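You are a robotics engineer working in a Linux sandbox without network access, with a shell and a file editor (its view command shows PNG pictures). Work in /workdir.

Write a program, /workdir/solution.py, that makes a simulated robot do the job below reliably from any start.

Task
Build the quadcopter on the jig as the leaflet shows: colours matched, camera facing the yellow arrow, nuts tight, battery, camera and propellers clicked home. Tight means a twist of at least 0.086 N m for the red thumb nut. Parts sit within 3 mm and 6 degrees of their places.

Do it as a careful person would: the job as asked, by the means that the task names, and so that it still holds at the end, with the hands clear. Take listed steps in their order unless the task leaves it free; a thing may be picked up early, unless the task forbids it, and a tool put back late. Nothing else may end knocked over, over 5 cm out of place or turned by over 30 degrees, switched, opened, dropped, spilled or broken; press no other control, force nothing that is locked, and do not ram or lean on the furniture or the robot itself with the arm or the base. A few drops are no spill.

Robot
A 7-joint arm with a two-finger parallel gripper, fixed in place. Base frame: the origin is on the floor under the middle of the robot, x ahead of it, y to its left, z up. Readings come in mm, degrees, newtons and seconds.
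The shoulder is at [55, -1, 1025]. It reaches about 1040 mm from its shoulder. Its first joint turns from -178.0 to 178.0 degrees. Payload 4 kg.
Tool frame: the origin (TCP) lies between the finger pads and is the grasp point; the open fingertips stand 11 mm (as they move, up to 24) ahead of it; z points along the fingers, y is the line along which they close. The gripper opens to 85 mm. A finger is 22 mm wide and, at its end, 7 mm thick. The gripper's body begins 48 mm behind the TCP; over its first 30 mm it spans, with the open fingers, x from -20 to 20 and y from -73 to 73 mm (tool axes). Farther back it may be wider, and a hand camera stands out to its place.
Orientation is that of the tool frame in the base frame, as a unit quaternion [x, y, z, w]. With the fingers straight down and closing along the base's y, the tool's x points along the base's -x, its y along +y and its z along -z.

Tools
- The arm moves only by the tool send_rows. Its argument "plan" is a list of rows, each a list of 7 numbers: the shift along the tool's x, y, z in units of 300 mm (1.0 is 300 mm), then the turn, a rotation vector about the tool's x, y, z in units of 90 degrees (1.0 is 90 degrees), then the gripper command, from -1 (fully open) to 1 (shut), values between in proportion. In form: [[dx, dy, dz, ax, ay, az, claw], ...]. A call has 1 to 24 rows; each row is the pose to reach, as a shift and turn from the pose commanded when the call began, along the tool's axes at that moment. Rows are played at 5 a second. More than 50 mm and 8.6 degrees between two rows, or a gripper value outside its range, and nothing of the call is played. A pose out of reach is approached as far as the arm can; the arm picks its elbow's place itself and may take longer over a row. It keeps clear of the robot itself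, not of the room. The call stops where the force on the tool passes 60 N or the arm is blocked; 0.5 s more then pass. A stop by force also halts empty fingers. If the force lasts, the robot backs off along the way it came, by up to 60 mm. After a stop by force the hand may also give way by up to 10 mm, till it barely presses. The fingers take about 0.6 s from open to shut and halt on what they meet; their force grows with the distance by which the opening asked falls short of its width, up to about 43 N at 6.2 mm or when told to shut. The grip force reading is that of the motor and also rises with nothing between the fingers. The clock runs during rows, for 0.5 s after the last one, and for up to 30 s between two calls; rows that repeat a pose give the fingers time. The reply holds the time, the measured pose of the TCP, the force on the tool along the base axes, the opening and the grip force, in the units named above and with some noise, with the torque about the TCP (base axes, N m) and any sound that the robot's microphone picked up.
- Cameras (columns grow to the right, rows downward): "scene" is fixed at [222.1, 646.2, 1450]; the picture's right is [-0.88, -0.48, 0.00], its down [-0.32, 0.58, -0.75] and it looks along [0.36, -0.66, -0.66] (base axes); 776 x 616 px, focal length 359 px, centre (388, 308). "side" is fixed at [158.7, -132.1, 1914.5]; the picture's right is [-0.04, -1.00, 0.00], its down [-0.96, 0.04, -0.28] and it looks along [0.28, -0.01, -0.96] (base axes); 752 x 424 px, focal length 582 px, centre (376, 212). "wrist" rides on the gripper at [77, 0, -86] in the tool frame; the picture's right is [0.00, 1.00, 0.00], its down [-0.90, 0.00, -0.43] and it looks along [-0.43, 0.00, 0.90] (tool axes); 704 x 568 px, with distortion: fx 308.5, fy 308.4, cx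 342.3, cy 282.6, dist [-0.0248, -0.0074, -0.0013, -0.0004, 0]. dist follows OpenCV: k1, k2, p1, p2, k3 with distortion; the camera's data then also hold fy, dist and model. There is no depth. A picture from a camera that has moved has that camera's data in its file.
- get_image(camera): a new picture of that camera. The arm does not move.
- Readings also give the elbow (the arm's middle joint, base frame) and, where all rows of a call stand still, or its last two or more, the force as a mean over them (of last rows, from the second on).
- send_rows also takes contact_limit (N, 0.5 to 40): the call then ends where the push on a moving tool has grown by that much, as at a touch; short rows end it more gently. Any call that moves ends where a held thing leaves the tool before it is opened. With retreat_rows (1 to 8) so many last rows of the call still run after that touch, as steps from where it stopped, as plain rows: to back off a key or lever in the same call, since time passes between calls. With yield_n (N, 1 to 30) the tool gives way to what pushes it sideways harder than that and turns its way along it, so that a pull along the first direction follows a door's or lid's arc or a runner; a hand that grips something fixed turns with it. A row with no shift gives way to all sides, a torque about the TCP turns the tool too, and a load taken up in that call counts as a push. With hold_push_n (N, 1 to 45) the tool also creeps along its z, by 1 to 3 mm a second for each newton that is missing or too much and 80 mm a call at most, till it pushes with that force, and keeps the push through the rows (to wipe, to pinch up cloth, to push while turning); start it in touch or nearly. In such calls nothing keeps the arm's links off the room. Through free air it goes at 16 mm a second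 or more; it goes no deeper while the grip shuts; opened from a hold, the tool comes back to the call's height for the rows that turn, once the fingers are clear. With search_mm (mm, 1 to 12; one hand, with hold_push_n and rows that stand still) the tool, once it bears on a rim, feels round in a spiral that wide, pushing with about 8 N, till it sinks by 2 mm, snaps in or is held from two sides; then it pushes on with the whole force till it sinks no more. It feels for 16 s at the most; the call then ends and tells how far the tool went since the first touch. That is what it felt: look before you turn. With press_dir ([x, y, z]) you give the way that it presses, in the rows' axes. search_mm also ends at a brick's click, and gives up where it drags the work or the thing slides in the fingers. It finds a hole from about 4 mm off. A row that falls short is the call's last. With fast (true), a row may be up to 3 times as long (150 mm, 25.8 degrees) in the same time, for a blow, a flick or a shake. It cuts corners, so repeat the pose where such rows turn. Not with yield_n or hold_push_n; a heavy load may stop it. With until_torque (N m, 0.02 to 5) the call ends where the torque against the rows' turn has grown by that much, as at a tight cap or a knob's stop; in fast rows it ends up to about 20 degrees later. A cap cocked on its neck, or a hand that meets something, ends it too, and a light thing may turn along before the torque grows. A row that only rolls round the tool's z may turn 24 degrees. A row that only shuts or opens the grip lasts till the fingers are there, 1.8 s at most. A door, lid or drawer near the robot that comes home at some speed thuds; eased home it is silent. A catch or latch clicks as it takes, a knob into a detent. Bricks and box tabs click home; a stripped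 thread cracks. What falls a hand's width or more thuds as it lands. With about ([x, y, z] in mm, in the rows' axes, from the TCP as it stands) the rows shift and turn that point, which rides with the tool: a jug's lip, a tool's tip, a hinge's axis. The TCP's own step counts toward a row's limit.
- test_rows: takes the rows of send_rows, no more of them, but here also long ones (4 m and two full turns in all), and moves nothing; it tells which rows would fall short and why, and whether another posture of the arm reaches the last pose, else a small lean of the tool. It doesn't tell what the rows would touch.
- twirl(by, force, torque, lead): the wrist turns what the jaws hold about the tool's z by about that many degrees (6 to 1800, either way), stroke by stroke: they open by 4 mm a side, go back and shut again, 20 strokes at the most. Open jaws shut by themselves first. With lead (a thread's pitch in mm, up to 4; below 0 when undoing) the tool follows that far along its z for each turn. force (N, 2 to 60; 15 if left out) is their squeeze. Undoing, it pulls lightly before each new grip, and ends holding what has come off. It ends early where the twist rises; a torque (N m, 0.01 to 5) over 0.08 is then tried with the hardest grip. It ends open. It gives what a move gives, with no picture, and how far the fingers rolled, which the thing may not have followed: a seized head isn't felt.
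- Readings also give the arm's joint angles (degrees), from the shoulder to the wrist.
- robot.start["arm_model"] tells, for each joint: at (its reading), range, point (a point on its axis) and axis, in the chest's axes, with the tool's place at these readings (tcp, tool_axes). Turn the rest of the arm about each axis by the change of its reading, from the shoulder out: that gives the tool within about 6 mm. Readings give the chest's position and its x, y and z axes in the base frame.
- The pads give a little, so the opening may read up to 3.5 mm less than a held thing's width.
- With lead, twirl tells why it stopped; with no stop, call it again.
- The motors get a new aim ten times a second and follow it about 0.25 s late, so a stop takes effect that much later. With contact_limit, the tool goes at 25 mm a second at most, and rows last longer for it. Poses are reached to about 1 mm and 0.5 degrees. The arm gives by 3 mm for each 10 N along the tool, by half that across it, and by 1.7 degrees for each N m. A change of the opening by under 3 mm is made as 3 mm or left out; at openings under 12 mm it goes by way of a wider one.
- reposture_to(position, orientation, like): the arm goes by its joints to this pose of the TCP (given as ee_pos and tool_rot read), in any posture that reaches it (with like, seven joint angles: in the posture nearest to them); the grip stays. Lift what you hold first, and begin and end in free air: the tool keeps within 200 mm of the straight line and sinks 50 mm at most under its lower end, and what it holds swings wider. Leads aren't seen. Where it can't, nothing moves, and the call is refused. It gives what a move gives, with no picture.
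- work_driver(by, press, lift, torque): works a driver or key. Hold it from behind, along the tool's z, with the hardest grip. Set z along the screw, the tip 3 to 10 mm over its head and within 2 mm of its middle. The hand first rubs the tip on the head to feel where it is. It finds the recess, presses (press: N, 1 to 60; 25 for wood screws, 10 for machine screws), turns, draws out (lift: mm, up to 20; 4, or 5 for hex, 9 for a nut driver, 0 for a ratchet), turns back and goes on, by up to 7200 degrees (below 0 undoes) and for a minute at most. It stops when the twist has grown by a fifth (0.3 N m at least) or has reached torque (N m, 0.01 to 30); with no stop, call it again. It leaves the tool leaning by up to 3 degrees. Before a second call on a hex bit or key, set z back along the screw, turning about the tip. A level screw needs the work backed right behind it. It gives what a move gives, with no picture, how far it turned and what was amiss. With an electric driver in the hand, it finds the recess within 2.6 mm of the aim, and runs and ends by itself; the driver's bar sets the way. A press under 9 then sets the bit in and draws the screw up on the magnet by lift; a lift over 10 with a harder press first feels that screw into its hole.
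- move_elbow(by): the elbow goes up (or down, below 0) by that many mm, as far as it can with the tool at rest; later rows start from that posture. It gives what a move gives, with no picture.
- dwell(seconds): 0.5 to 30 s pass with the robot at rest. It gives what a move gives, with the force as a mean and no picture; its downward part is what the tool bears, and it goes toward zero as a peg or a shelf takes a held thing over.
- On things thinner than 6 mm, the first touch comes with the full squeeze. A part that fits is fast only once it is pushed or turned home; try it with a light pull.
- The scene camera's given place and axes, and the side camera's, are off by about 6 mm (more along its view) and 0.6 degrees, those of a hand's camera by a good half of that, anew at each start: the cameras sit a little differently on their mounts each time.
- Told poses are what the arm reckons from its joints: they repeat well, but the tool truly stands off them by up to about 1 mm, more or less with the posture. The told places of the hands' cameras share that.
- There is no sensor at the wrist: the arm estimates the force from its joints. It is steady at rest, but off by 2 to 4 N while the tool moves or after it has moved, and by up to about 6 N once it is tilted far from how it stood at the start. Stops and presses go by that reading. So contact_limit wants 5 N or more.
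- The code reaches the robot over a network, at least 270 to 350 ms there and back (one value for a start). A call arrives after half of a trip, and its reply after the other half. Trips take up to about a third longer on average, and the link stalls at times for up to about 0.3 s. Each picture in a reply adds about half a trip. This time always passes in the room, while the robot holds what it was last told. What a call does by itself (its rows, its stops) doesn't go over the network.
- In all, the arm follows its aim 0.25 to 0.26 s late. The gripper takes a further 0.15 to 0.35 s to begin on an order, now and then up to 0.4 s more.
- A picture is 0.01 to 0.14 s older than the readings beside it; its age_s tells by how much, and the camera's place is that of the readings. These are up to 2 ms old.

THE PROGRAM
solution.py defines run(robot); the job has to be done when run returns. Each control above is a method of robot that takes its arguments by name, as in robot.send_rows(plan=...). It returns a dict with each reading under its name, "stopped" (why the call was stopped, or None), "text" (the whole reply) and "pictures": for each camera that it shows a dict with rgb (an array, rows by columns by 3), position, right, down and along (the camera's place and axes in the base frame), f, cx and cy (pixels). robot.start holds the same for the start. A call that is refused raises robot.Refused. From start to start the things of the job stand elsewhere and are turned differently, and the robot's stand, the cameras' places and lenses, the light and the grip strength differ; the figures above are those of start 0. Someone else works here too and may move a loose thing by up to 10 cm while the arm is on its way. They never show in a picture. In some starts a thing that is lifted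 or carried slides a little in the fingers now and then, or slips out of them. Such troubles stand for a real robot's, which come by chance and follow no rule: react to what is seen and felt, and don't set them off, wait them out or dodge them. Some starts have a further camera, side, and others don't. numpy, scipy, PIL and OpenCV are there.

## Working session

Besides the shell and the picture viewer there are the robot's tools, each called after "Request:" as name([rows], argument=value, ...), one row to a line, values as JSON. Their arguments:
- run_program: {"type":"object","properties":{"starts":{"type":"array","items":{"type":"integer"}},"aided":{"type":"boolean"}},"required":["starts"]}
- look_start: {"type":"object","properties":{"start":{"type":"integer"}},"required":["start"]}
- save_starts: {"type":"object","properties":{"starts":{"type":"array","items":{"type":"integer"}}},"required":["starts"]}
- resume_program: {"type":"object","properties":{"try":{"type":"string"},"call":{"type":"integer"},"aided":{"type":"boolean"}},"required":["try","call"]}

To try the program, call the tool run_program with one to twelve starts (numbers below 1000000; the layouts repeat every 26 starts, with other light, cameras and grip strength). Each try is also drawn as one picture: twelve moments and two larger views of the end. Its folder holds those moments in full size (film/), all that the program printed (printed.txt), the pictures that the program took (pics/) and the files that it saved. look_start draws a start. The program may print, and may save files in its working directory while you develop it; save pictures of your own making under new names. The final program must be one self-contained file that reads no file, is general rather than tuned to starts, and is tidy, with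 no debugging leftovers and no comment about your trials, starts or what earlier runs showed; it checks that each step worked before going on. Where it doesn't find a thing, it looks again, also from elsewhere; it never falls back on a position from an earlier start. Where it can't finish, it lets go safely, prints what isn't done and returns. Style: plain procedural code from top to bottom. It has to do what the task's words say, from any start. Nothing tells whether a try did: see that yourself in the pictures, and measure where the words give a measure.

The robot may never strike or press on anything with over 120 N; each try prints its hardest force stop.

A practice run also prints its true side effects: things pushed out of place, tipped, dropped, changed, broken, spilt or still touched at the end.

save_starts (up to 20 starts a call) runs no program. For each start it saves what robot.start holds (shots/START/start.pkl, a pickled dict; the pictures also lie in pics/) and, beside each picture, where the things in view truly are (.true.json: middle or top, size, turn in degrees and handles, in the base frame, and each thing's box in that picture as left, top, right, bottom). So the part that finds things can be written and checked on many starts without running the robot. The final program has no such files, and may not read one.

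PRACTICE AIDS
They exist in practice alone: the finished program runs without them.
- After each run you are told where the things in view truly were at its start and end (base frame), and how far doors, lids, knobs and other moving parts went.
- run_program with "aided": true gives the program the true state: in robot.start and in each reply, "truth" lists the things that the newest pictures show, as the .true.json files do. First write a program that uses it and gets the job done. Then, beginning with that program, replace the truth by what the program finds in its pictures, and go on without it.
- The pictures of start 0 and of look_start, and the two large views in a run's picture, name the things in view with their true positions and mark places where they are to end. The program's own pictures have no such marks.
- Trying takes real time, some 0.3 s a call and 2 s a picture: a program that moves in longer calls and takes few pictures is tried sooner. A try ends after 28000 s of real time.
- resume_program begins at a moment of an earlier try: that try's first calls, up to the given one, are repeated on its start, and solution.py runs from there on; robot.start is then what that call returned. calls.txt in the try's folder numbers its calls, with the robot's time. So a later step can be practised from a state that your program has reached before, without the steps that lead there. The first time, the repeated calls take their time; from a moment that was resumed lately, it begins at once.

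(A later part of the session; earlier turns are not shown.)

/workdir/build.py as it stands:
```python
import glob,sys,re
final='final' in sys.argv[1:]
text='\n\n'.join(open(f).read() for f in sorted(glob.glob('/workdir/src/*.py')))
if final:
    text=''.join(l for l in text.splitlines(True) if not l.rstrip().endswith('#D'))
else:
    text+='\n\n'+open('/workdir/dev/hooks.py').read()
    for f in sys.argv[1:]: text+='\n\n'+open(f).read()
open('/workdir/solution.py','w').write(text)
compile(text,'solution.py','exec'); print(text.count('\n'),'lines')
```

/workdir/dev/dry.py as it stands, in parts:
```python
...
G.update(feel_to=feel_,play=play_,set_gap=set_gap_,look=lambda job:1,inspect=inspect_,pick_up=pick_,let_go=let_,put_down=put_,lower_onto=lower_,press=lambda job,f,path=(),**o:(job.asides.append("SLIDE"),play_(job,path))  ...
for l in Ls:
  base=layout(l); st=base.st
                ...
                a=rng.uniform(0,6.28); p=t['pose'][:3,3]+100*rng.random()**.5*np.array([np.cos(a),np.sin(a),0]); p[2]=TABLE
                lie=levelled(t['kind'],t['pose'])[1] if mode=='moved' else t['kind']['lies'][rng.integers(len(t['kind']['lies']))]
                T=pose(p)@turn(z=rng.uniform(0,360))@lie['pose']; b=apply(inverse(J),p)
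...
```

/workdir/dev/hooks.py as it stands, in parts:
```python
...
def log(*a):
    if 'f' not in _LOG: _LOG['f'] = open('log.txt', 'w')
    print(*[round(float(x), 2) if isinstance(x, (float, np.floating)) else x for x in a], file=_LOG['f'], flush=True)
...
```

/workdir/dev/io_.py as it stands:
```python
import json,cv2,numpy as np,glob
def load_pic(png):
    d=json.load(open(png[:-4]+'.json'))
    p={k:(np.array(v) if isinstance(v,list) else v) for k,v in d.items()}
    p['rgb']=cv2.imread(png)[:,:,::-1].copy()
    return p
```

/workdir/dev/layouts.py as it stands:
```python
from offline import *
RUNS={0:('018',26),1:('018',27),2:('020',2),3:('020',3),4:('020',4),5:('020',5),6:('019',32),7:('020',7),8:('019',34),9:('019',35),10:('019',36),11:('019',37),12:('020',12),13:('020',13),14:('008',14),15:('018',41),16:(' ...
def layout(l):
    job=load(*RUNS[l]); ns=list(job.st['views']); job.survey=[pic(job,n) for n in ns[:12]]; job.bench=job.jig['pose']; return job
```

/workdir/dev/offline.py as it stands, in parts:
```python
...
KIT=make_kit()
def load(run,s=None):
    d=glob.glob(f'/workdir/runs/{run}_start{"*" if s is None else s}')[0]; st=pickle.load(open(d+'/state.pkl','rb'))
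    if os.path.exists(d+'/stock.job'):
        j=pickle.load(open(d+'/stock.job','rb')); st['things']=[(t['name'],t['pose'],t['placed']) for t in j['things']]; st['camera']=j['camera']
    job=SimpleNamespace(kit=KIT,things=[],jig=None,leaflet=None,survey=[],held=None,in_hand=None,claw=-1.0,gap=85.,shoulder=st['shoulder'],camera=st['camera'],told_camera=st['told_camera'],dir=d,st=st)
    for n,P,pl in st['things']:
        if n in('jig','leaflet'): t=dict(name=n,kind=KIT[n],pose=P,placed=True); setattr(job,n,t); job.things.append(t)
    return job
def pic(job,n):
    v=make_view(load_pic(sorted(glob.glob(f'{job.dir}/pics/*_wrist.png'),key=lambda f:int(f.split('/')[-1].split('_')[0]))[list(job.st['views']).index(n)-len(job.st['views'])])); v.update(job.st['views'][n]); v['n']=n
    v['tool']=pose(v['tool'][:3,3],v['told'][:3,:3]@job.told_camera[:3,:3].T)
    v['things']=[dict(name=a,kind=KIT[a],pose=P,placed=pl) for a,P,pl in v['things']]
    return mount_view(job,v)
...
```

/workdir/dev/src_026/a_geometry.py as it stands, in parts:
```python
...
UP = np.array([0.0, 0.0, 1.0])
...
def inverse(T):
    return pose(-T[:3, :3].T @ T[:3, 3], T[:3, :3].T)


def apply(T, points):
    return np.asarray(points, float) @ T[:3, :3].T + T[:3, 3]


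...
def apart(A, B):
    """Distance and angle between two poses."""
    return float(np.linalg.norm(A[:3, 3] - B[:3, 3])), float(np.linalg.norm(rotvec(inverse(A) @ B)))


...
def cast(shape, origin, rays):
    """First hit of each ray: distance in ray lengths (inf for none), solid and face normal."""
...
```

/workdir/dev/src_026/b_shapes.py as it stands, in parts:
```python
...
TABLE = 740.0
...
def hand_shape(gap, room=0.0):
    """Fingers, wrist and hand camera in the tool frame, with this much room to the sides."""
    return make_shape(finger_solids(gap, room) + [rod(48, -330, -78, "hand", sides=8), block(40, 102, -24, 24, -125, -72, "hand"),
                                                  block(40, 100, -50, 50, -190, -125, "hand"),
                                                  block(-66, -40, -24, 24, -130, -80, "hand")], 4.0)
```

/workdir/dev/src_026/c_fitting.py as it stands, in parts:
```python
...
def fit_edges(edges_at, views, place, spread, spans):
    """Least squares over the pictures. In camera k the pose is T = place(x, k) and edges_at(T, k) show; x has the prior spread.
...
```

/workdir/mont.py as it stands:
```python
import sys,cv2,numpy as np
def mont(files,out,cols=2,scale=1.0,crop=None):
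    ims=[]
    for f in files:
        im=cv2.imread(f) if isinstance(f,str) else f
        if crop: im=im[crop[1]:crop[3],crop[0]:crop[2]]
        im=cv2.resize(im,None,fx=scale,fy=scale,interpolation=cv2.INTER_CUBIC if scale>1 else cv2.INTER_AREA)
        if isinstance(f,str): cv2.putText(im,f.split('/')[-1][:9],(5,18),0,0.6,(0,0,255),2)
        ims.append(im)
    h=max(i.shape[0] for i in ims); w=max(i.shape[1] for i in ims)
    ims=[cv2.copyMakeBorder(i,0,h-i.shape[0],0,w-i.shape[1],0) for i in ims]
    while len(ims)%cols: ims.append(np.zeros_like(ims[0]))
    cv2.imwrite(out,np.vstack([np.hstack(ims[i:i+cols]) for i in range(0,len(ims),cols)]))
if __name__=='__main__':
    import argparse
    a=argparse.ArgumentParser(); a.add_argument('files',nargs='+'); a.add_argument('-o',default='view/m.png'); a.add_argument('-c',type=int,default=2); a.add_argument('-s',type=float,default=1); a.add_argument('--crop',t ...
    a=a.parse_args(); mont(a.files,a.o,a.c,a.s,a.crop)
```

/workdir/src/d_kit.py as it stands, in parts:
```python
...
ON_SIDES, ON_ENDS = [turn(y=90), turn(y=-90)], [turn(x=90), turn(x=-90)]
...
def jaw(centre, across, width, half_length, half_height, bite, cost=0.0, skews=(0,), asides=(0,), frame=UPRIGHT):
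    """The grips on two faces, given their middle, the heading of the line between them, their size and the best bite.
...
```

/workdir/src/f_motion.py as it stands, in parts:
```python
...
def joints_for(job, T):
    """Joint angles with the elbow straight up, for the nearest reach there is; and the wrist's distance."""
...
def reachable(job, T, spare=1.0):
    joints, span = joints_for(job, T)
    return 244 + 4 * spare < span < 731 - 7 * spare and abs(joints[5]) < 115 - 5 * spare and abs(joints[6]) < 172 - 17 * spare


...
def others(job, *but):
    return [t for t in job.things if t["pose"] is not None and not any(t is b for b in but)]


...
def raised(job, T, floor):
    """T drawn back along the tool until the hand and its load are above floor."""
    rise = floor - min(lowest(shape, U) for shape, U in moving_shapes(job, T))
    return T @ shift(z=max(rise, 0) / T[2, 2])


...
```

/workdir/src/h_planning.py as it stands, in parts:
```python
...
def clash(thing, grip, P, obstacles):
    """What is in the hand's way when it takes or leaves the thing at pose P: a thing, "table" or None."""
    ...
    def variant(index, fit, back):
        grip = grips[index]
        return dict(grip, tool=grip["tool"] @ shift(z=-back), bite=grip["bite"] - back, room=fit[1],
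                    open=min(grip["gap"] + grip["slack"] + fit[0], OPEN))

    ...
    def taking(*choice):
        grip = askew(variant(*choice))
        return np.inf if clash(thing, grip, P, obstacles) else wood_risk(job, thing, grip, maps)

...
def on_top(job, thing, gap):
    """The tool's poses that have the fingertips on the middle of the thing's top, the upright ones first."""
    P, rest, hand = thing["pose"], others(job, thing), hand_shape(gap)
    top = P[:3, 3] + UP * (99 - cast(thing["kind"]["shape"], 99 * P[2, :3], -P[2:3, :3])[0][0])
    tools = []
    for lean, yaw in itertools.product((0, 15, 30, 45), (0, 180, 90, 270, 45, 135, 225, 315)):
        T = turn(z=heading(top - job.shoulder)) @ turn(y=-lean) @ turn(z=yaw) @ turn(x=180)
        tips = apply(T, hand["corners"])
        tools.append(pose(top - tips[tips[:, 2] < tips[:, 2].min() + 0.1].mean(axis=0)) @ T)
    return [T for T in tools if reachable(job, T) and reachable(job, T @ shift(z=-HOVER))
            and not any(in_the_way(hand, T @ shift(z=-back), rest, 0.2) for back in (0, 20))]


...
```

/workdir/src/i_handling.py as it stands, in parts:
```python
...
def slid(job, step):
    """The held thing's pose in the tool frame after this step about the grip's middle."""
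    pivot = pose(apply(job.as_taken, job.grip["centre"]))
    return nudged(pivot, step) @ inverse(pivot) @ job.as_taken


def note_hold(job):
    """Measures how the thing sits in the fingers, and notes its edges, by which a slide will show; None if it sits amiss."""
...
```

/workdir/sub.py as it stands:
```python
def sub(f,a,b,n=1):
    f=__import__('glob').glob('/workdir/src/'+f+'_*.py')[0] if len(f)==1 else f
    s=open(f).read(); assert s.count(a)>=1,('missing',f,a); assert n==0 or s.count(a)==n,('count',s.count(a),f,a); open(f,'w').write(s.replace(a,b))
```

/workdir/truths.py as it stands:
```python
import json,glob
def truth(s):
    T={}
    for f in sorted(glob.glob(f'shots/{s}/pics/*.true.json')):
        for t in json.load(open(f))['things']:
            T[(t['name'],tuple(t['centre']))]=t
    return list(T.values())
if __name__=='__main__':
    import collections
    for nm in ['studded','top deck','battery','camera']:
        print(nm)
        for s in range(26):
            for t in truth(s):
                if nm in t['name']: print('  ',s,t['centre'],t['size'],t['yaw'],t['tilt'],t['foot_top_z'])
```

```bash
cd /workdir && grep -n "def fit_edges" -A42 src/c_fitting.py; grep -n "def as_seen" -A16 src/c_fitting.py; grep -h -B1 -A2 "^in hand" runs/031_start*/log.txt | grep "^in hand" | awk '{for(i=1;i<=NF;i++) if($i ~ /^[01]\.[0-9]+$/){print $i; break}}' | awk 'NR%3==1{a=$1} NR%3==2{b=$1} NR%3==0{m=a; if(b>m)m=b; if($1>m)m=$1; print int(m*10)/10, (m>a+0.12)}' | sort | uniq -c
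```

```text
158:def fit_edges(edges_at, views, place, spread, spans):
159-    """Least squares over the pictures. In camera k the pose is T = place(x, k) and edges_at(T, k) show; x has the prior spread.
160-
161-    Returns x and the share of the outline that lies on edges."""
162-    spread = np.asarray(spread, float)
163-    x, support = np.zeros(len(spread)), 0.0
164-    for span in spans:
165-        found = []
166-        for k, view in enumerate(views):
167-            T = place(x, k)
168-            edges = edges_at(T, k)
169-            if edges:
170-                found.append((k, edges, *find_edges(view, edges, T, span)))
171-        if not found:
172-            return x, 0.0
173-
174-        def misses(y):
175-            return np.concatenate([((project(views[k], apply(place(y, k), edges["point"])) - target) * normal).sum(1)
176-                                   for k, edges, target, normal, _ in found])
177-
178-        weight = np.concatenate([f[4] for f in found])
179-        border = np.concatenate([f[1]["border"] for f in found])
180-        miss = misses(x)
181-        jacobian = np.stack([(misses(x + 0.01 * e) - miss) / 0.01 for e in np.eye(len(x))], axis=1)
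182-        step = np.zeros(len(x))
183-        for scale in np.array([0.6, 0.4, 0.25, 0.2, 0.2]) * span:
184-            robust = weight / (1 + ((miss + jacobian @ step) / max(scale, 0.6)) ** 2) ** 2
185-            step = -np.linalg.solve(jacobian.T @ (jacobian * robust[:, None]) + np.diag(spread ** -2),
186-                                    jacobian.T @ (robust * miss) + x / spread ** 2)
187-        x = x + step
188-        support = float(((np.abs(miss + jacobian @ step) < 1.0) & (weight > 0))[border].sum() / max(border.sum(), 20))
189-    return x, support
150:def as_seen(view, edges, T):
151-    """Those edge points that the picture bears out, each moved to where exactly it shows."""
152-    target, normal, weight = find_edges(view, edges, T, 2)
153-    here, beside = (project(view, apply(T, edges["point"] + k * edges["across"])) for k in (0, 1))
154-    way = ((target - here) * normal).sum(1) / np.maximum(((beside - here) * normal).sum(1), 0.1)
155-    return {key: values[weight > 0] for key, values in dict(edges, point=edges["point"] + way[:, None] * edges["across"]).items()}
156-
157-
158-def fit_edges(edges_at, views, place, spread, spans):
159-    """Least squares over the pictures. In camera k the pose is T = place(x, k) and edges_at(T, k) show; x has the prior spread.
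160-
161-    Returns x and the share of the outline that lies on edges."""
162-    spread = np.asarray(spread, float)
163-    x, support = np.zeros(len(spread)), 0.0
164-    for span in spans:
165-        found = []
166-        for k, view in enumerate(views):
      1 0 0
      2 0.1 0
      1 0.2 0
      1 0.2 1
      1 0.3 0
      1 0.3 1
      4 0.4 0
      2 0.4 1
      8 0.5 0
      1 0.5 1
     32 0.6 0
      1 0.6 1
     30 0.7 0
      4 0.7 1
     38 0.8 0
      4 0.8 1
     64 0.9 0
      3 0.9 1
     18 1 0
```

```bash
cd /workdir && cat > dev/t_inhand.py <<'E'
# replays every in-hand check of a run with multi-start fits
from offline import *
import devfit, re
G=devfit._G; G['log']=lambda *a: None
for d in sorted(glob.glob('/workdir/runs/031_start*')):
    s=int(d.split('start')[1]); job=load('031',s); L=open(d+'/log.txt').read().split('\n'); n=None; hold=None; cases=[]
    for i,l in enumerate(L):
        if l.startswith('   pic'): n=int(l.split()[1])
        if l.startswith('hold'): hold=n
        if l.startswith('in hand') and not L[i-1].startswith('in hand'):
            sup=[float(re.search(r' ([01]\.\d+) \[',x).group(1)) for x in L[i:i+3]]
            if sup[0]<0.5 or max(sup)>sup[0]+0.12: cases.append((hold,n,sup))
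    for h,n,sup in cases:
        vh,v=pic(job,h),pic(job,n); kind=KIT[vh['held']]
        job.held=dict(kind=kind,name=vh['held']); job.in_hand=vh['in_hand']
        g=min(kind['grips'],key=lambda g: apart(inverse(g['tool']),job.in_hand)[0]+apart(inverse(g['tool']),job.in_hand)[1]); job.grip=g
        G['look']=lambda job: vh
        note_hold(job)
        if job.marks is None: continue
        out=[]
        for first in [np.zeros(6)]+[np.r_[0,0,0,0,a,b] for a in (-5,0,5) for b in (-5,0,5) if a or b]:
            x,su=fit_edges(lambda T,k: job.marks,[v],lambda x,k: inverse(job.camera)@slid(job,x+first),(1.5,0.1,3,0.3,5,1),(18,12,7,4,2,2))
            out.append((round(su,2),(x+first).round(1)))
        x,su=fit_edges(lambda T,k: job.marks,[v],lambda x,k: inverse(job.camera)@slid(job,x),(1.5,0.1,3,0.3,5,4),(30,18,12,7,4,2,2))
        b=max(out,key=lambda o:o[0]); print(s,n,vh['held'],sup,'| plain',*out[0],'| best',*b,'| wide',round(su,2),x.round(1),flush=True)
E
cd dev && timeout 570 python t_inhand.py 2>&1 | sed 's/  */ /g' | cut -c1-200
```

```text
156 415 camera [0.48, 0.48, 0.48] | plain 0.48 [ 0.1 0. -0.2 0. -0.9 0. ] | best 0.48 [ 0.1 0. -0.2 0. -0.9 0. ] | wide 0.45 [ 0.2 0. -0.3 0. -0.9 0.1]
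159 162 orange arm [0.06, 0.66, 0.65] | plain 0.65 [ 0.4 -0. 0.7 0.1 0.4 -1.3] | best 0.69 [ 0.3 -0. 0.9 0.1 -0.1 -1.3] | wide 0.67 [ 0.2 -0. 0.9 0.1 -0. -1.4]
159 223 green arm [0.4, 0.7, 0.73] | plain 0.73 [-0.6 -0. 1.4 0.3 2.2 1.3] | best 0.76 [-0.6 -0. 1.4 0.3 2.4 1.3] | wide 0.74 [-0.5 -0. 1.3 0.3 2.3 1.3]
159 252 orange arm [0.04, 0.06, 0.16] | plain 0.16 [ 1.4 0. -1. 0.1 -0.6 -3.4] | best 0.53 [-0.7 -0. -1.2 0.1 -4.6 -6.3] | wide 0.52 [-0.8 -0. -1.2 0. -4.5 -6.3]
159 254 orange arm [0.08, 0.18, 0.88] | plain 0.88 [-0.7 -0. -1.3 0.2 -4.3 -6.1] | best 0.88 [-0.7 -0. -1.3 0.2 -4.3 -6.1] | wide 0.88 [-0.9 -0. -1. 0. -4.5 -6.3]
159 551 camera [0.36, 0.33, 0.33] | plain 0.33 [-0.2 -0. -0.4 -0. 0.2 0.1] | best 0.36 [ 0.1 0. -0.1 0. 5.4 4.9] | wide 0.44 [ 0. -0. -0.5 -0. 0.2 0.9]
159 696 orange propeller [0.43, 0.88, 0.83] | plain 0.83 [ 0. 0. -0.5 -0. -0.1 -0.6] | best 0.9 [ 0.2 0. -0.4 0. -0.3 -0.7] | wide 0.87 [ 0.1 0. -0.6 -0. -0.1 -0.6]
160 433 camera [0.1, 0.4, 0.4] | plain 0.4 [-0.1 -0. -0.7 -0. -1. 0.1] | best 0.46 [-0. 0. -0.8 0. -0.1 -0.2] | wide 0.4 [-0.1 -0. -0.7 0. -1.1 0.4]
167 214 nut [0.45, 0.45, 0.45] | plain 0.45 [-0. 0. 0.2 -0. 0.4 -0. ] | best 0.55 [-0. 0. 0.1 -0. -4.5 5. ] | wide 0.45 [-0. 0. 0.2 -0. 0.4 -0. ]
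167 255 nut [0.45, 0.55, 0.5] | plain 0.5 [ 0.1 -0. 0.1 -0. 0.6 0. ] | best 0.55 [ 0.1 -0. 0.3 -0. 3.5 -5. ] | wide 0.45 [ 0.1 -0. 0.2 -0. 0.7 0. ]
167 451 camera [0.07, 0.19, 0.21] | plain 0.21 [ 1.2 0. 3.6 -0. -2.5 0.1] | best 0.4 [ 1.3 -0. 3.2 0. -2.2 4.9] | wide 0.21 [ 1.2 0. 3.5 0. -2.5 0.5]
167 524 orange propeller [0.82, 0.98, 0.98] | plain 0.98 [ 0.1 0. -1.2 0. 0.6 -0.4] | best 0.98 [ 0.1 0. -1.2 0. 0.6 -0.4] | wide 0.98 [ 0.1 0. -1.2 0. 0.7 -0.4]
169 474 camera [0.15, 0.18, 0.21] | plain 0.21 [-0.1 0. -0.5 0. 0. 0. ] | best 0.26 [ 0.1 -0. 0.3 0. -5.1 4.9] | wide 0.24 [-0.1 0. -0.5 0. 0.1 0.3]
171 343 nut [0.4, 0.4, 0.35] | plain 0.35 [-0.1 0. -0.1 -0. 0.1 -0. ] | best 0.5 [-0. -0. -0.4 0. 1.1 -5. ] | wide 0.35 [-0.1 0. -0.1 -0. 0.2 -0.2]
171 497 camera [0.41, 0.76, 0.73] | plain 0.73 [-0.2 0. -0.8 0. -0.4 -0.1] | best 0.75 [-0.2 0. -0.8 0. -0. -0.1] | wide 0.63 [-0.1 0. -0.9 0. -0.4 0. ]
173 416 camera [0.1, 0.31, 0.37] | plain 0.37 [-0.3 -0. -0.7 0. -2.2 0.1] | best 0.37 [-0.3 -0. -0.7 0. -2.2 0.1] | wide 0.33 [ 0.2 0. -0.5 0. -2.9 -4.4]
175 345 nut [0.83, 0.91, 0.96] | plain 0.96 [-0. 0. -0.6 0. -0.7 0. ] | best 0.96 [-0. 0. -0.6 0. -0.7 0. ] | wide 0.96 [-0. 0. -0.6 0. -0.7 0. ]
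175 452 camera [0.21, 0.4, 0.4] | plain 0.4 [ 0.2 0. -0.4 0. 2.5 -0. ] | best 0.4 [ 0.2 0. -0.4 0. 2.5 -0. ] | wide 0.4 [ 0.1 0. -0.3 0. 2.5 -0.1]
175 570 green propeller [0.42, 0.85, 0.86] | plain 0.86 [-1.8 0. 0.7 0. -2.2 -1. ] | best 0.88 [-1.8 0. 1.2 -0.1 -2.9 -1.1] | wide 0.85 [-1.8 0. 0.8 0. -2.3 -1. ]
176 141 orange arm [0.12, 0.77, 0.77] | plain 0.77 [-0.3 -0. -0.6 0.1 -1.6 -2. ] | best 0.77 [-0.3 -0. -0.6 0.1 -1.6 -2. ] | wide 0.77 [-0.3 -0. -0.5 -0. -1.7 -2.1]
177 60 plate [0.38, 0.34, 0.45] | plain 0.45 [ 0. 0. 1.4 -0. 6.9 0. ] | best 0.48 [-0.1 -0. -0.5 0. -4.7 0. ] | wide 0.52 [ 0.1 0. 1.6 -0. 7.2 -1.2]
177 557 camera [0.34, 0.77, 0.77] | plain 0.77 [ 0.9 0. 2.5 -0. 0.1 0.1] | best 0.79 [ 1.1 0. 2.2 -0. -0.8 0.1] | wide 0.77 [ 0.9 0. 2.5 -0. 0. 0.2]
177 672 green propeller [0.12, 0.82, 0.83] | plain 0.83 [-2.2 0. 0.3 0. -0.1 -1. ] | best 0.85 [-2.2 0. 0.5 -0.1 -0.6 -1.1] | wide 0.85 [-2.2 0. 0.3 0. -0.3 -1.1]
177 710 orange propeller [0.77, 0.97, 0.97] | plain 0.97 [ 0.1 0. -0.3 0. -0.2 -0.4] | best 0.97 [ 0.1 0. -0.3 0. -0.2 -0.4] | wide 0.97 [ 0.1 0. -0.4 0. -0.2 -0.4]
179 446 camera [0.48, 0.59, 0.52] | plain 0.52 [-0.2 0. 0.8 0. 7.7 -0.1] | best 0.78 [-0. 0. 0. -0. 7.9 -5.1] | wide 0.59 [ 0.1 -0. 0.3 0. 7.1 -1.4]
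180 489 battery [0.23, 0.37, 0.58] | plain 0.58 [ 0.6 -0. 2.5 -0. 0.6 -0.4] | best 0.58 [ 0.6 -0. 2.5 -0. 0.6 -0.4] | wide 0.6 [ 0.6 -0. 2.5 -0.1 0.6 -0.4]
180 534 camera [0.12, 0.12, 0.06] | plain 0.06 [ 0.6 0. 2. 0. 0.1 -0. ] | best 0.09 [-0.2 0. -0.6 -0. -5. -5. ] | wide 0.12 [ 0. -0. -0. -0. -0. 0.1]
```

```bash
cd /workdir && python build.py final && cp solution.py /tmp/final.py && python build.py && sed -n 1,215p /tmp/final.py
```

```text
1801 lines
1862 lines
import functools
import itertools
from types import SimpleNamespace

import cv2
import numpy as np
from scipy.ndimage import distance_transform_edt
from scipy.spatial import ConvexHull, cKDTree
from scipy.spatial.transform import Rotation

UP = np.array([0.0, 0.0, 1.0])


# ---------------------------------------------------------------- poses (4 x 4, mm, degrees)

def pose(at=(0, 0, 0), rot=None):
    T = np.eye(4)
    T[:3, 3] = at
    if rot is not None:
        T[:3, :3] = rot
    return T


def shift(x=0.0, y=0.0, z=0.0):
    return pose((x, y, z))


def turn(x=0.0, y=0.0, z=0.0):
    """The pose that turns by this rotation vector."""
    return pose(rot=cv2.Rodrigues(np.radians([float(x), float(y), float(z)]))[0])


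def lifted(T, height):
    return shift(z=height) @ T


def inverse(T):
    return pose(-T[:3, :3].T @ T[:3, 3], T[:3, :3].T)


def apply(T, points):
    return np.asarray(points, float) @ T[:3, :3].T + T[:3, 3]


def unit(v):
    return v / np.maximum(np.linalg.norm(v, axis=-1, keepdims=True), 1e-12)


def rotvec(T):
    return Rotation.from_matrix(T[:3, :3]).as_rotvec(degrees=True)


def angle_between(a, b):
    return float(np.degrees(np.arccos(np.clip(unit(a) @ unit(b), -1, 1))))


def heading(v):
    return float(np.degrees(np.arctan2(v[1], v[0])))


def apart(A, B):
    """Distance and angle between two poses."""
    return float(np.linalg.norm(A[:3, 3] - B[:3, 3])), float(np.linalg.norm(rotvec(inverse(A) @ B)))


def nudged(T, step):
    """T shifted by step[:3] and turned about its own origin by step[3:], both in the outer axes."""
    return pose(T[:3, 3] + step[:3], turn(*step[3:])[:3, :3] @ T[:3, :3])


def offset(T, origin):
    """The step that nudges origin into T."""
    return np.r_[T[:3, 3] - origin[:3, 3], rotvec(T @ inverse(origin))]


def between(A, B, share):
    return nudged(A, offset(B, A) * share)


# ---------------------------------------------------------------- shapes: unions of convex solids

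def solid(corners, paint):
    return np.asarray(corners, float), paint


def prism(outline, z0, z1, paint):
    return solid([(x, y, z) for x, y in outline for z in (z0, z1)], paint)


def block(x0, x1, y0, y1, z0, z1, paint):
    return prism([(x0, y0), (x1, y0), (x1, y1), (x0, y1)], z0, z1, paint)


def lathe(profile, paint, x=0.0, y=0.0, sides=16):
    """A round solid from (radius, height) pairs."""
    a = np.arange(sides) * 2 * np.pi / sides
    return solid([(x + r * np.cos(t), y + r * np.sin(t), z) for r, z in profile for t in a], paint)


def rod(radius, z0, z1, paint, x=0.0, y=0.0, sides=16):
    return lathe([(radius, z0), (radius, z1)], paint, x, y, sides)


def rounded(half_x, half_y, radius):
    a = np.radians([0, 30, 60, 90])
    return [(sx * (half_x - radius + radius * np.cos(t)), sy * (half_y - radius + radius * np.sin(t)))
            for sx in (-1, 1) for sy in (-1, 1) for t in a]


def moved(T, solids):
    return [(apply(T, corners), paint) for corners, paint in solids]


def make_shape(solids, spacing=2.0):
    """Face planes of every solid, and points along every edge with the two faces that meet there."""
    all_planes, edges = [], []
    for index, (corners, _) in enumerate(solids):
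        hull = ConvexHull(corners)
        planes = hull.equations[np.unique(hull.equations.round(5) + 0.0, axis=0, return_index=True)[1]]
        all_planes.append(planes)
        for i, triangle in enumerate(hull.simplices):
            for k, j in enumerate(hull.neighbors[i]):
                n1, n2 = hull.equations[i, :3], hull.equations[j, :3]
                if j > i and n1 @ n2 < 0.9999:
                    a, b = corners[np.delete(triangle, k)]
                    length = np.linalg.norm(b - a)
                    count = max(1, round(length / spacing))
                    for share in (np.arange(count) + 0.5) / count:
                        edges.append(np.r_[a + (b - a) * share, (b - a) / length, n1, n2, index])
    edges = np.array(edges)
    corners = np.vstack([c for c, _ in solids])
    return {"solids": solids, "paint": np.array([p for _, p in solids]), "corners": corners,
            "planes": np.vstack(all_planes), "first": np.cumsum([0] + [len(p) for p in all_planes[:-1]]),
            "point": edges[:, 0:3], "tangent": edges[:, 3:6], "n1": edges[:, 6:9], "n2": edges[:, 9:12],
            "rim": np.vstack([edges[:, 0:3], corners]), "box": np.array([corners.min(axis=0), corners.max(axis=0)]),
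            "radius": float(np.linalg.norm(corners, axis=1).max())}


def cast(shape, origin, rays):
    """First hit of each ray: distance in ray lengths (inf for none), solid and face normal."""
    planes, first = shape["planes"], shape["first"]
    height = planes[:, :3] @ origin + planes[:, 3]
    slope = rays @ planes[:, :3].T
    slope[np.abs(slope) < 1e-12] = 1e-12
    t = -height / slope
    entering = np.where(slope < 0, t, -np.inf)
    enter = np.maximum.reduceat(entering, first, axis=1)
    leave = np.minimum.reduceat(np.where(slope > 0, t, np.inf), first, axis=1)
    enter = np.where((enter < leave) & (enter > 0), enter, np.inf)
    which = enter.argmin(axis=1)
    reach = enter[np.arange(len(rays)), which]
    return reach, which, planes[(entering == reach[:, None]).argmax(axis=1), :3]


def clearance(shape, points):
    """How far each point lies outside the shape, at least (below zero: inside)."""
    height = points @ shape["planes"][:, :3].T + shape["planes"][:, 3]
    return np.maximum.reduceat(height, shape["first"], axis=1).min(axis=1)


# ---------------------------------------------------------------- the kit's shapes (nose along +y)

CORNERS = (45, 135, 225, 315)
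STUD_RADIUS = 42.43
MOTOR_X = 44.0
TABLE = 740.0
ARROW = ((-19.2, 81.2), (19.2, 81.2), (0, 110))


def mirrored(points):
    return [(x, side * y) for x, y in points for side in (1, -1)]


def pillow(half_x, y0, y1, z0, z1, bevel, paint):
    return solid([(x + sx * bevel * (i != 0), y + sy * bevel * (i != 1), z + sz * bevel * (i != 2))
                  for x, sx in ((-half_x, 1), (half_x, -1)) for y, sy in ((y0, 1), (y1, -1))
                  for z, sz in ((z0, 1), (z1, -1)) for i in range(3)], paint)


def guide(half_length, inner, z0, bend, top, paint):
    """A wall at y = inner with a lead-in at its top."""
    section = ((0, z0), (2.9, z0), (2.9, top), (1.6, top), (0, bend))
    return solid([(x, inner + y, z) for x in (-half_length, half_length) for y, z in section], paint)


def star_solids():
    lobes = [moved(turn(z=a), [prism(rounded(53, 10, 4), 0, 3, "black")])[0] for a in (45, 135)]
    return [prism(rounded(18, 70, 4), 0, 3, "black")] + lobes


def plate_solids():
    solids = star_solids()
    for a in CORNERS:
        solids += moved(turn(z=a), [lathe([(2.5, 3), (2.5, 16.7), (1.2, 20)], "steel", STUD_RADIUS, sides=8),
                                    lathe([(2, 3), (2, 5), (1, 7.6)], "steel", 22, sides=8)])
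    return solids


def deck_solids():
    solids = star_solids()
    for a in (0, 180):
        solids += moved(shift(y=-12) @ turn(z=a), [guide(11, 34.5, 3, 9.5, 12, "yellow")])
        solids += moved(turn(z=a + 90), [guide(11, 15.5, 3, 9.5, 12, "yellow")])
    for a in (0, 90, 180, 270):
        solids += moved(shift(y=55) @ turn(z=a), [guide(13.5, 10.6, 3, 8.4, 10.8, "yellow")])
    return solids


def arm_solids(colour):
    return [prism(mirrored([(-62.5, 5), (-59.5, 8), (-21, 8), (4, 6)]), 0, 5, "black"),
            prism(mirrored([(4, 6), (24, 7.3)]), 0, 5, "black"),
            prism(mirrored([(24, 7.3), (35, 14), (53, 14), (61, 6)]), 0, 5, "black"),
            block(-2, 6.7, -6.5, 6.5, 0.01, 6.8, "black"), rod(10, 5, 12.3, "black", MOTOR_X),
            rod(14, 12.3, 23.4, colour, MOTOR_X, sides=24),
            lathe([(2.5, 23.4), (2.5, 35), (1.8, 36)], "steel", MOTOR_X, sides=8)]
```

```bash
cd /workdir && grep -v "#D$" src/g_looking.py; python -m pyflakes /tmp/final.py 2>&1 | head; awk 'length>140' /tmp/final.py | wc -l; awk '{ if (length>m) m=length } END {print m}' /tmp/final.py; wc -l /tmp/final.py
```

```text
# ---------------------------------------------------------------- looking

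def mount_view(job, view):
    """Gives a picture its camera's place, and hides the hand and the leaflet in it."""
    view["pose"] = view["tool"] @ job.camera
    view["hidden"][:] = 0
    cover(view, view["hidden"], finger_solids(view["gap"]), inverse(job.camera), 4 if job.jig else 20)
    if job.leaflet:
        cover(view, view["hidden"], job.leaflet["kind"]["shape"]["solids"][:1], inverse(view["pose"]) @ job.leaflet["pose"], 4)
    return view


def look(job):
    view = make_view(job.robot.get_image(camera="wrist")["pictures"]["wrist"])
    view["gap"], view["tool"] = job.gap, pose(job.tool[:3, 3], view["told"][:3, :3] @ job.told_camera[:3, :3].T)
    return mount_view(job, view)


def viewpoint(job, point, far, lean, yaw=0.0, aside=0.0):
    """The tool's pose, leaning away from the shoulder, that has the point in the free part of the picture."""
    hand = turn(z=heading(point - job.shoulder)) @ turn(y=-lean) @ turn(z=yaw) @ turn(x=180)
    return pose(point) @ hand @ pose(-apply(job.camera, (aside, -0.15 * far, far)))


def look_from(job, poses):
    views = []
    for T in poses:
        travel(job, T)
        views.append(look(job))
    return views


def free_viewpoints(job, point, far, yaw=0.0, asides=(-55, 55)):
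    """Places side by side from which the point can be seen, or none."""
    hand = hand_shape(round(job.gap))
    for more in (0, 40, 100):
        for lean in (12, 0, 25, -12, 38, 50):
            poses = [viewpoint(job, point, far + more, lean, yaw, aside) for aside in asides]
            if all(reachable(job, T) and lowest(hand, T) > TABLE + 50 and not in_the_way(hand, T, others(job), 15) for T in poses):
                return sorted(poses, key=lambda T: apart(T, job.aim)[0])
    return []


def look_at(job, point, far=175.0, yaw=0.0):
    set_gap(job, OPEN)
    return look_from(job, free_viewpoints(job, point, far, yaw))


def survey(job, offset_angle):
    """Pictures of the whole table in front of the robot, a far row and a near row."""
    def spot(radius, bearing):
        return apply(pose(job.shoulder * (1, 1, 0)) @ turn(z=bearing + offset_angle), (radius, 0, TABLE))

    far = [viewpoint(job, spot(630, bearing), 380, 30) for bearing in range(-52, 100, 24)]
    near = [viewpoint(job, spot(390, bearing), 350, 8) for bearing in range(84, -60, -33)]
    poses = far + near if heading(job.aim[:3, 3]) < 20 else far[::-1] + near[::-1]
    return look_from(job, poses)


def calibrate(job, J):
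    """Looks at the jig from all round, and fits its pose together with the camera's place on the hand."""
    stands = ((-125, 0), (-60, 0), (0, 32), (0, -8), (60, 0), (125, 0))
    poses = [viewpoint(job, J[:3, 3], 225, lean, yaw) for yaw, lean in stands]
    views = look_from(job, [T for T in poses if reachable(job, T, 0.5)])
    return fit_mount(job, J, views)


def fit_mount(job, J, views):
    def place(x, k):
        return inverse(nudged(views[k]["tool"], x[12 + 6 * k:18 + 6 * k]) @ nudged(job.camera, x[6:12])) @ nudged(J, x[:6])

    spread = [5, 5, 0.1, 0.02, 0.02, 2] + [3, 3, 3, 0.4, 0.4, 0.4] + [0.3, 0.3, 0.3, 0.04, 0.04, 0.04] * len(views)
    x, support = fit_edges(lambda T, k: outline(views[k], job.kit["jig"]["shape"], T), views, place, spread, (14, 9, 5, 3, 2, 2))
    if support < 0.4:
        raise RuntimeError("the jig isn't seen well enough")
    job.camera = nudged(job.camera, x[6:12])
    return nudged(J, x[:6])


def find_jig(job, views):
    """The jig's pose, by its board and cradles. A part may hide the arrow, so bare wood at one end tells as much."""
    kind = job.kit["jig"]
    lie = dict(kind["lies"][0], probes=[probe for probe in kind["lies"][0]["probes"] if probe[0] != "yellow"])
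    found = guesses(kind, [lie], views, [], patch(np.eye(4), 0, 900, -750, 750, 5), 1)
    if not found or found[0][0] < 0.5:
        raise RuntimeError("the jig isn't seen")
    near = best_views(views, found[0][1][:3, 3], 3)
    J, _ = fit_pose(kind, near, found[0][1], (9, 9, 0.1, 0.01, 0.01, 4), (8, 5, 3))
    arrow = np.random.default_rng(0).dirichlet((2, 2, 2), 200) @ np.c_[ARROW, np.zeros(3)]
    maps = [paint_map(view, "yellow") - paint_map(view, "wood") for view in near]
    return max((J, J @ turn(z=180)), key=lambda T: np.nan_to_num(shown(near, maps, apply(T, arrow))).sum())


def find_leaflet(job, views):
    kind = job.kit["leaflet"]
    facing = dict(kind["lies"][0], yaws=heading(job.bench[:3, 0]) + np.arange(150, 211, 2))
    found = guesses(kind, [facing], views, [job.jig], patch(job.bench, -350, 350, -480, -180, 7), 1)
    if not found or found[0][0] < 0.4:
        raise RuntimeError("the leaflet isn't seen")
    return fit_pose(kind, best_views(views, found[0][1][:3, 3], 3), found[0][1], (9, 9, 0.1, 0.01, 0.01, 4), (12, 8, 5, 3))[0]


def find_bench(job, views):
    """Finds the jig and the leaflet behind it. The bench's frame is the jig's, with y towards the robot."""
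    J = calibrate(job, find_jig(job, views))
    job.bench = J if J[:3, 1] @ (job.shoulder - J[:3, 3]) > 0 else J @ turn(z=180)
    job.jig = {"name": "jig", "kind": job.kit["jig"], "pose": J, "placed": True}
    L = find_leaflet(job, [mount_view(job, view) for view in views])
    job.leaflet = {"name": "leaflet", "kind": job.kit["leaflet"], "pose": L, "placed": True}
    job.things, job.survey = [job.jig, job.leaflet], [mount_view(job, view) for view in views]


def start_job(robot):
    start = robot.start
    joints = np.array(start["arm_model"]["point"]) + start["chest position"]
    job = SimpleNamespace(robot=robot, kit=make_kit(), things=[], jig=None, leaflet=None, survey=[], held=None, in_hand=None,
                          claw=-1.0, clicked=False, stirred=False, chance=np.random.default_rng(0),
                          shoulder=np.r_[joints[0, :2], joints[1, 2]])
    take_in(job, start)
    job.aim = job.tool
    job.camera = job.told_camera = inverse(job.tool) @ make_view(start["pictures"]["wrist"])["told"]
    return job
python3.13: No module named pyflakes
3
144
1801 /tmp/final.py
```

```bash
cd /workdir && head -5 src/a_geometry.py; cat build.py; python - <<'E'
import ast,re,collections
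src=open('/tmp/final.py').read(); t=ast.parse(src)
names=collections.Counter(n.id for n in ast.walk(t) if isinstance(n,ast.Name) and isinstance(n.ctx,ast.Load))
for n in t.body:
    if isinstance(n,ast.FunctionDef):
        if not names[n.name]: print('unused function',n.name)
        loads={x.id for x in ast.walk(n) if isinstance(x,ast.Name) and isinstance(x.ctx,ast.Load)}
        for x in ast.walk(n):
            if isinstance(x,ast.Name) and isinstance(x.ctx,ast.Store) and x.id not in loads and x.id!='_': print('unused var',n.name,x.id)
            if isinstance(x,ast.arg) and x.arg not in loads: print('unused arg',n.name,x.arg)
    if isinstance(n,ast.Assign):
        for x in ast.walk(n.targets[0]):
            if isinstance(x,ast.Name) and not names[x.id]: print('unused const',x.id)
    if isinstance(n,(ast.Import,ast.ImportFrom)):
        for a in n.names:
            if not names[a.asname or a.name]: print('unused import',a.name)
print([ (i+1,len(l)) for i,l in enumerate(src.split('\n')) if len(l)>140])
print(re.findall(r'.*(?:log\(|open\(|pickle|traceback|#D).*',src))
E
(timeout 570 python dev/dry.py moved "[3]" $(seq 0 12) > /tmp/d1.txt 2>&1 &) ; timeout 560 python dev/dry.py moved "[3]" $(seq 13 25) > /tmp/d2.txt 2>&1; sleep 12; cat /tmp/d1.txt /tmp/d2.txt | cut -c1-250
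```

```text
import functools
import itertools
from types import SimpleNamespace

import cv2
import glob,sys,re
final='final' in sys.argv[1:]
text='\n\n'.join(open(f).read() for f in sorted(glob.glob('/workdir/src/*.py')))
if final:
    text=''.join(l for l in text.splitlines(True) if not l.rstrip().endswith('#D'))
else:
    text+='\n\n'+open('/workdir/dev/hooks.py').read()
    for f in sys.argv[1:]: text+='\n\n'+open(f).read()
open('/workdir/solution.py','w').write(text)
compile(text,'solution.py','exec'); print(text.count('\n'),'lines')
unused arg note_hold k
unused arg note_hold k
unused arg see_in_hand T
unused arg see_in_hand k
unused arg see_in_hand k
unused function run
[(542, 143), (1208, 141), (1663, 144)]
[]
```

```bash
cd /workdir && ps aux | grep "dry.py" | grep -v grep | wc -l; grep -n "" /tmp/final.py | sed -n '542p;1208p;1663p'; (timeout 570 python dev/dry.py dropped "[5]" $(seq 0 12) > /tmp/d1.txt 2>&1 &) ; timeout 560 python dev/dry.py dropped "[5]" $(seq 13 25) > /tmp/d2.txt 2>&1; sleep 12; cat /tmp/d1.txt /tmp/d2.txt | cut -c1-250
```

```text
0
542:    cell = jaw((0, 0, 0), 0, 29.4, 11, 11, 14) + jaw((0, 0, 0), 90, 68, 11, 12, 14, 2.0) + jaw((0, 0, 0), 0, 26, 11, 12, 14, frame=ON_SIDES[0])
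1208:            if cost < least and cost + taking(index, fit, back) < least and not clash(thing, variant(index, fit, back), goals[g], obstacles):
1663:    return np.linalg.norm(off[:3] * (1, 1, height_counts)) > 2.8 or np.linalg.norm(off[3:5]) > 4 or (abs(off[5]) > 5 and thing["name"] != "nut")
2 5 FAIL the green propeller can't be fitted [-198.   20.   -1.] r610 up[0. 1. 0.] [-298.  150.   -1.] r584 up[0.6 0.8 0. ] 43s can 30 leaf 30 bend -21 aside ['green ar', 'nut', 'nut', 'camera', 'SLIDE', 'SLIDE', 'SLIDE', 'SLIDE', 'SLIDE', 'SLIDE', '
3 5 FAIL the green propeller can't be fitted [-234.  -16.   -1.] r538 up[-0.6 -0.8  0. ] [-427.   94.   -1.] r570 up[-0. -1.  0.] 64s can 30 leaf 20 bend 7 aside ['orange a', 'nut', 'nut', 'nut', 'nut', 'nut', 'battery', 'camera', 'SLIDE', 'SLIDE', '
5 5 FAIL the orange propeller can't be fitted [-439.    4.   -6.] r793 up[0. 0. 1.] [-222.   32.   -1.] r609 up[0.5 0.9 0. ] 48s can 30 leaf 20 bend 7 aside ['green ar', 'nut', 'nut', 'battery', 'camera', 'SLIDE', 'SLIDE', 'SLIDE', 'SLIDE', 'SLIDE', 
6 5 FAIL the nut can't be fitted [456.  74.  -1.] r530 up[ 0.7 -0.7  0. ] [456.   8.  -1.] r581 up[ 1.   0.3 -0. ] [516.  50.  -3.] r589 up[-0.  0. -1.] 122s can 30 leaf 17 bend 12 aside ['orange a', 'orange a', 'nut', 'nut', 'nut'] {'unwind': 24, 'n
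7 5 FAIL the green propeller can't be fitted [-276. -112.   -1.] r631 up[ 0.1 -1.   0. ] [-387.  -14.   -6.] r634 up[0. 0. 1.] 49s can 30 leaf 29 bend -28 aside ['nut', 'nut', 'nut', 'camera', 'SLIDE', 'SLIDE', 'SLIDE', 'SLIDE', 'SLIDE', 'SLIDE', 'SL
9 5 FAIL the green propeller can't be fitted [-264. -118.   -1.] r760 up[ 1.  -0.2  0. ] [-376.  152.   -6.] r644 up[0. 0. 1.] 37s can 30 leaf 18 bend 11 aside ['orange a', 'battery', 'SLIDE', 'SLIDE', 'SLIDE', 'SLIDE', 'SLIDE', 'SLIDE', 'SLIDE', 'SL
10 5 FAIL the green propeller can't be fitted [-329.  -60.   14.] r697 up[-0. -0.  1.] [-174.  -16.   -1.] r555 up[ 0.1 -1.   0. ] 55s can 30 leaf 20 bend -41 aside ['nut', 'camera', 'SLIDE', 'SLIDE', 'SLIDE', 'SLIDE', 'SLIDE', 'SLIDE', 'SLIDE', 'SLI
/workdir/src/h_planning.py:150: RuntimeWarning: invalid value encountered in multiply
  top = P[:3, 3] + UP * (99 - cast(thing["kind"]["shape"], 99 * P[2, :3], -P[2:3, :3])[0][0])
/workdir/src/h_planning.py:155: RuntimeWarning: Mean of empty slice.
  tools.append(pose(top - tips[tips[:, 2] < tips[:, 2].min() + 0.1].mean(axis=0)) @ T)
numpy/_core/_methods.py:136: RuntimeWarning: invalid value encountered in divide
  ret = um.true_divide(
13 5 FAIL the orange arm can't be fitted [ 173. -192.    4.] r590 up[1.  0.2 0. ] 45s can 30 leaf 27 bend 12 aside ['green ar', 'deck'] {'the deck was in the way': 1, 'there is no way to move the orange arm': 24}
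14 5 FAIL the orange propeller can't be fitted [-312.  122.    0.] r468 up[-1. -0.  0.] 42s can 30 leaf 18 bend 11 aside ['orange a', 'orange a', 'nut', 'camera', 'SLIDE', 'SLIDE', 'SLIDE', 'SLIDE', 'SLIDE', 'SLIDE', 'SLIDE', 'SLIDE', 'SLIDE', 'SLIDE
15 5 FAIL the orange propeller can't be fitted [-516.  128.    0.] r624 up[1.  0.3 0. ] 62s can 29 leaf 12 bend -30 aside ['nut', 'nut', 'nut', 'nut', 'nut', 'nut', 'nut', 'nut', 'SLIDE', 'SLIDE', 'SLIDE', 'SLIDE', 'SLIDE', 'SLIDE', 'SLIDE', 'SLIDE',
16 5 FAIL the green propeller can't be fitted [-240.   32.   -1.] r635 up[-1.   0.3  0. ] 42s can 30 leaf 16 bend -42 aside ['nut', 'nut', 'nut', 'battery', 'battery', 'camera', 'SLIDE', 'SLIDE', 'SLIDE', 'SLIDE', 'SLIDE', 'SLIDE', 'SLIDE', 'SLIDE', 
17 5 FAIL the green propeller can't be fitted [-210.  -16.   -1.] r635 up[-1.  -0.1  0. ] 40s can 30 leaf 14 bend -26 aside ['green ar', 'orange a', 'nut', 'nut', 'nut', 'nut', 'SLIDE', 'SLIDE', 'SLIDE', 'SLIDE', 'SLIDE', 'SLIDE', 'SLIDE', 'SLIDE', '
18 5 FAIL the green propeller can't be fitted [-468.   42.   -6.] r674 up[0. 0. 1.] [ -48. -178.   -1.] r654 up[-0.4 -0.9  0. ] 55s can 30 leaf 13 bend -27 aside ['nut', 'orange a', 'nut', 'nut', 'nut', 'camera', 'SLIDE', 'SLIDE', 'SLIDE', 'SLIDE', '
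19 5 FAIL the green propeller can't be fitted [-228.  146.   -1.] r498 up[1.  0.2 0. ] 55s can 30 leaf 17 bend -14 aside ['green ar', 'orange a', 'orange a', 'nut', 'nut', 'nut', 'SLIDE', 'SLIDE', 'SLIDE', 'SLIDE', 'SLIDE', 'SLIDE', 'SLIDE', 'SLIDE',
21 5 FAIL the green propeller can't be fitted [-403. -112.   10.] r738 up[0. 0. 1.] [-300.  110.   -1.] r504 up[-0.9  0.4  0. ] 53s can 30 leaf 15 bend 12 aside ['nut', 'nut', 'nut', 'camera', 'SLIDE', 'SLIDE', 'SLIDE', 'SLIDE', 'SLIDE', 'SLIDE', 'SL
23 5 FAIL the orange propeller can't be fitted [-510.  104.   -1.] r629 up[ 1.  -0.1  0. ] [-454.   43.   -1.] r614 up[-1.  0.  0.] 49s can 30 leaf 15 bend 10 aside ['nut', 'camera', 'SLIDE', 'SLIDE', 'SLIDE', 'SLIDE', 'SLIDE', 'SLIDE', 'SLIDE', 'SLI
```

```bash
cd /workdir && python - <<'E'
from sub import sub
sub('h', '''    top = P[:3, 3] + UP * (99 - cast(thing["kind"]["shape"], 99 * P[2, :3], -P[2:3, :3])[0][0])
''', '''    above = UP * shape["solids"][0][0][:, 2].mean() + 99 * P[2, :3]
    top = apply(P, above) - UP * cast(shape, above, -P[2:3, :3])[0][0]
''')
sub('h', '''    P, rest, hand = thing["pose"], others(job, thing), hand_shape(gap)
''', '''    P, shape, rest, hand = thing["pose"], thing["kind"]["shape"], others(job, thing), hand_shape(gap)
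''')
sub('h', '''            if cost < least and cost + taking(index, fit, back) < least and not clash(thing, variant(index, fit, back), goals[g], obstacles):
                best, least = (variant(index, fit, back), goals[g]), cost + taking(index, fit, back)
''', '''            grip = variant(index, fit, back)
            if cost < least and cost + taking(index, fit, back) < least and not clash(thing, grip, goals[g], obstacles):
                best, least = (grip, goals[g]), cost + taking(index, fit, back)
''')
sub('d', '''    cell = jaw((0, 0, 0), 0, 29.4, 11, 11, 14) + jaw((0, 0, 0), 90, 68, 11, 12, 14, 2.0) + jaw((0, 0, 0), 0, 26, 11, 12, 14, frame=ON_SIDES[0])
''', '''    cell = (jaw((0, 0, 0), 0, 29.4, 11, 11, 14) + jaw((0, 0, 0), 90, 68, 11, 12, 14, 2.0)
            + jaw((0, 0, 0), 0, 26, 11, 12, 14, frame=ON_SIDES[0]))
''')
sub('j', '''    return np.linalg.norm(off[:3] * (1, 1, height_counts)) > 2.8 or np.linalg.norm(off[3:5]) > 4 or (abs(off[5]) > 5 and thing["name"] != "nut")
''', '''    turned = abs(off[5]) > 5 and thing["name"] != "nut"
    return turned or np.linalg.norm(off[:3] * (1, 1, height_counts)) > 2.8 or np.linalg.norm(off[3:5]) > 4
''')
sub('dev/dry.py', "else t['kind']['lies'][rng.integers(len(t['kind']['lies']))]", "else t['kind']['lies'][rng.integers(len(t['kind']['lies']))*('prop' not in t['name'])]")
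E
cat > /tmp/t.py <<'E'
import sys; sys.path.insert(0,'/workdir/dev')
from offline import *
for n,k in KIT.items():
    sh=k['shape']; out=[]
    for lie in k['lies']:
        P=lie['pose']; above=UP*sh['solids'][0][0][:,2].mean()+99*P[2,:3]
        out.append((apply(P,above)-UP*cast(sh,above,-P[2:3,:3])[0][0]).round(1).tolist())
    print(n,out)
E
python /tmp/t.py; sed -i 's/rng.integers(len(t\[.kind.\]\[.lies.\]))\*/rng.integers(len(t["kind"]["lies"]))*/' dev/dry.py; timeout 400 python dev/dry.py dropped "[5]" 6 v 2>&1 | cut -c1-200 | grep -v "^STEP" | tail -75 | awk '!seen[$0]++' | head -40
```

```text
jig [[0.0, 0.0, 19.7]]
leaflet [[nan, nan, -inf]]
plate [[0.0, 0.0, 3.0]]
deck [[0.0, 0.0, 3.0]]
nut [[0.0, 0.0, 14.1], [0.0, 0.0, 14.1], [-4.5, 0.0, 13.8]]
battery [[0.0, 0.0, 26.1], [0.0, 0.0, 29.4], [0.0, 0.0, 29.4], [0.0, -0.0, 26.1]]
camera [[0.0, 0.0, 28.8], [0.0, 0.0, 20.0], [0.0, 0.0, 20.0], [0.0, -0.0, 28.8], [0.0, 0.0, 28.3]]
green arm [[0.0, 0.0, 6.8], [0.0, -2.5, 20.5], [0.0, 2.5, 20.5]]
green propeller [[0.0, 0.0, 8.0], [0.0, 0.0, 16.1]]
orange arm [[0.0, 0.0, 6.8], [0.0, -2.5, 20.5], [0.0, 2.5, 20.5]]
orange propeller [[0.0, 0.0, 8.0], [0.0, 0.0, 16.1]]
plan nut inf 1481 None
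plan nut 7.69 925 ((0, 0, 2.3), 2.5, 45, 30, 0, 4.0, 3.0, -90)
Trying again: no free way
TROUBLE no free way 
plan nut inf 1500 None
6 5 FAIL the nut can't be fitted [456.  74.  -1.] r530 up[ 0.7 -0.7  0. ] [456.   8.  -1.] r581 up[ 1.   0.3 -0. ] [516.  50.  -3.] r589 up[-0.  0. -1.] 105s can 30 leaf 17 bend 12 aside ['orange a', /tmp/t.py:7: RuntimeWarning: invalid value encountered in multiply
  out.append((apply(P,above)-UP*cast(sh,above,-P[2:3,:3])[0][0]).round(1).tolist())
```

```bash
cd /workdir && python - <<'E'
from sub import sub
sub('h', '''UP * shape["solids"][0][0][:, 2].mean() + 99 * P[2, :3]''', '''UP * max(shape["box"][0, 2] + 2, 0) + 99 * P[2, :3]''')
E
cat > dev/t_route.py <<'E'
import sys; sys.argv=['dry.py','dropped','[5]','6']
src=open('/workdir/dev/dry.py').read()
src=src.replace("for l in Ls:","""_travel=G['travel']
def travel_(job,goal):
    try: _travel(job,goal)
    except RuntimeError:
        import traceback; print([f.name for f in traceback.extract_stack()][-5:]); print('goal',goal.round(2),joints_for(job,goal),'held',job.held and job.held['name'], 'aim',joints_for(job,job.aim))
        for floor in (45,60,80,120,180,280):
            e=raised(job,goal,TABLE+floor); s=raised(job,job.aim,TABLE+floor); print(floor,joints_for(job,e),reachable(job,e,0))
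            for way in (sweep,swing):
                p=way(job,s,e); q=np.array([joints_for(job,T)[0] for T in p]); print('  ',way.__name__,all(reachable(job,T,0) for T in p),np.abs(np.diff(q[:,5])).max().round(),q[:,5].round(),q[:,6].round())
        sys.exit()
G['travel']=travel_
for l in Ls:""")
exec(src)
E
cd dev && timeout 400 python t_route.py 2>&1 | sed 's/  */ /g' | cut -c1-260 | head -30
```

```text
6 5 FAIL the nut can't be fitted [456. 74. -1.] r530 up[ 0.7 -0.7 0. ] [456. 8. -1.] r581 up[ 1. 0.3 -0. ] [516. 50. -3.] r589 up[-0. 0. -1.] 119s can 30 leaf 17 bend 12 aside ['orange a', 'orange a', 'nut', 'nut', 'nut'] {'unwind': 24, 'no free way': 24}
```

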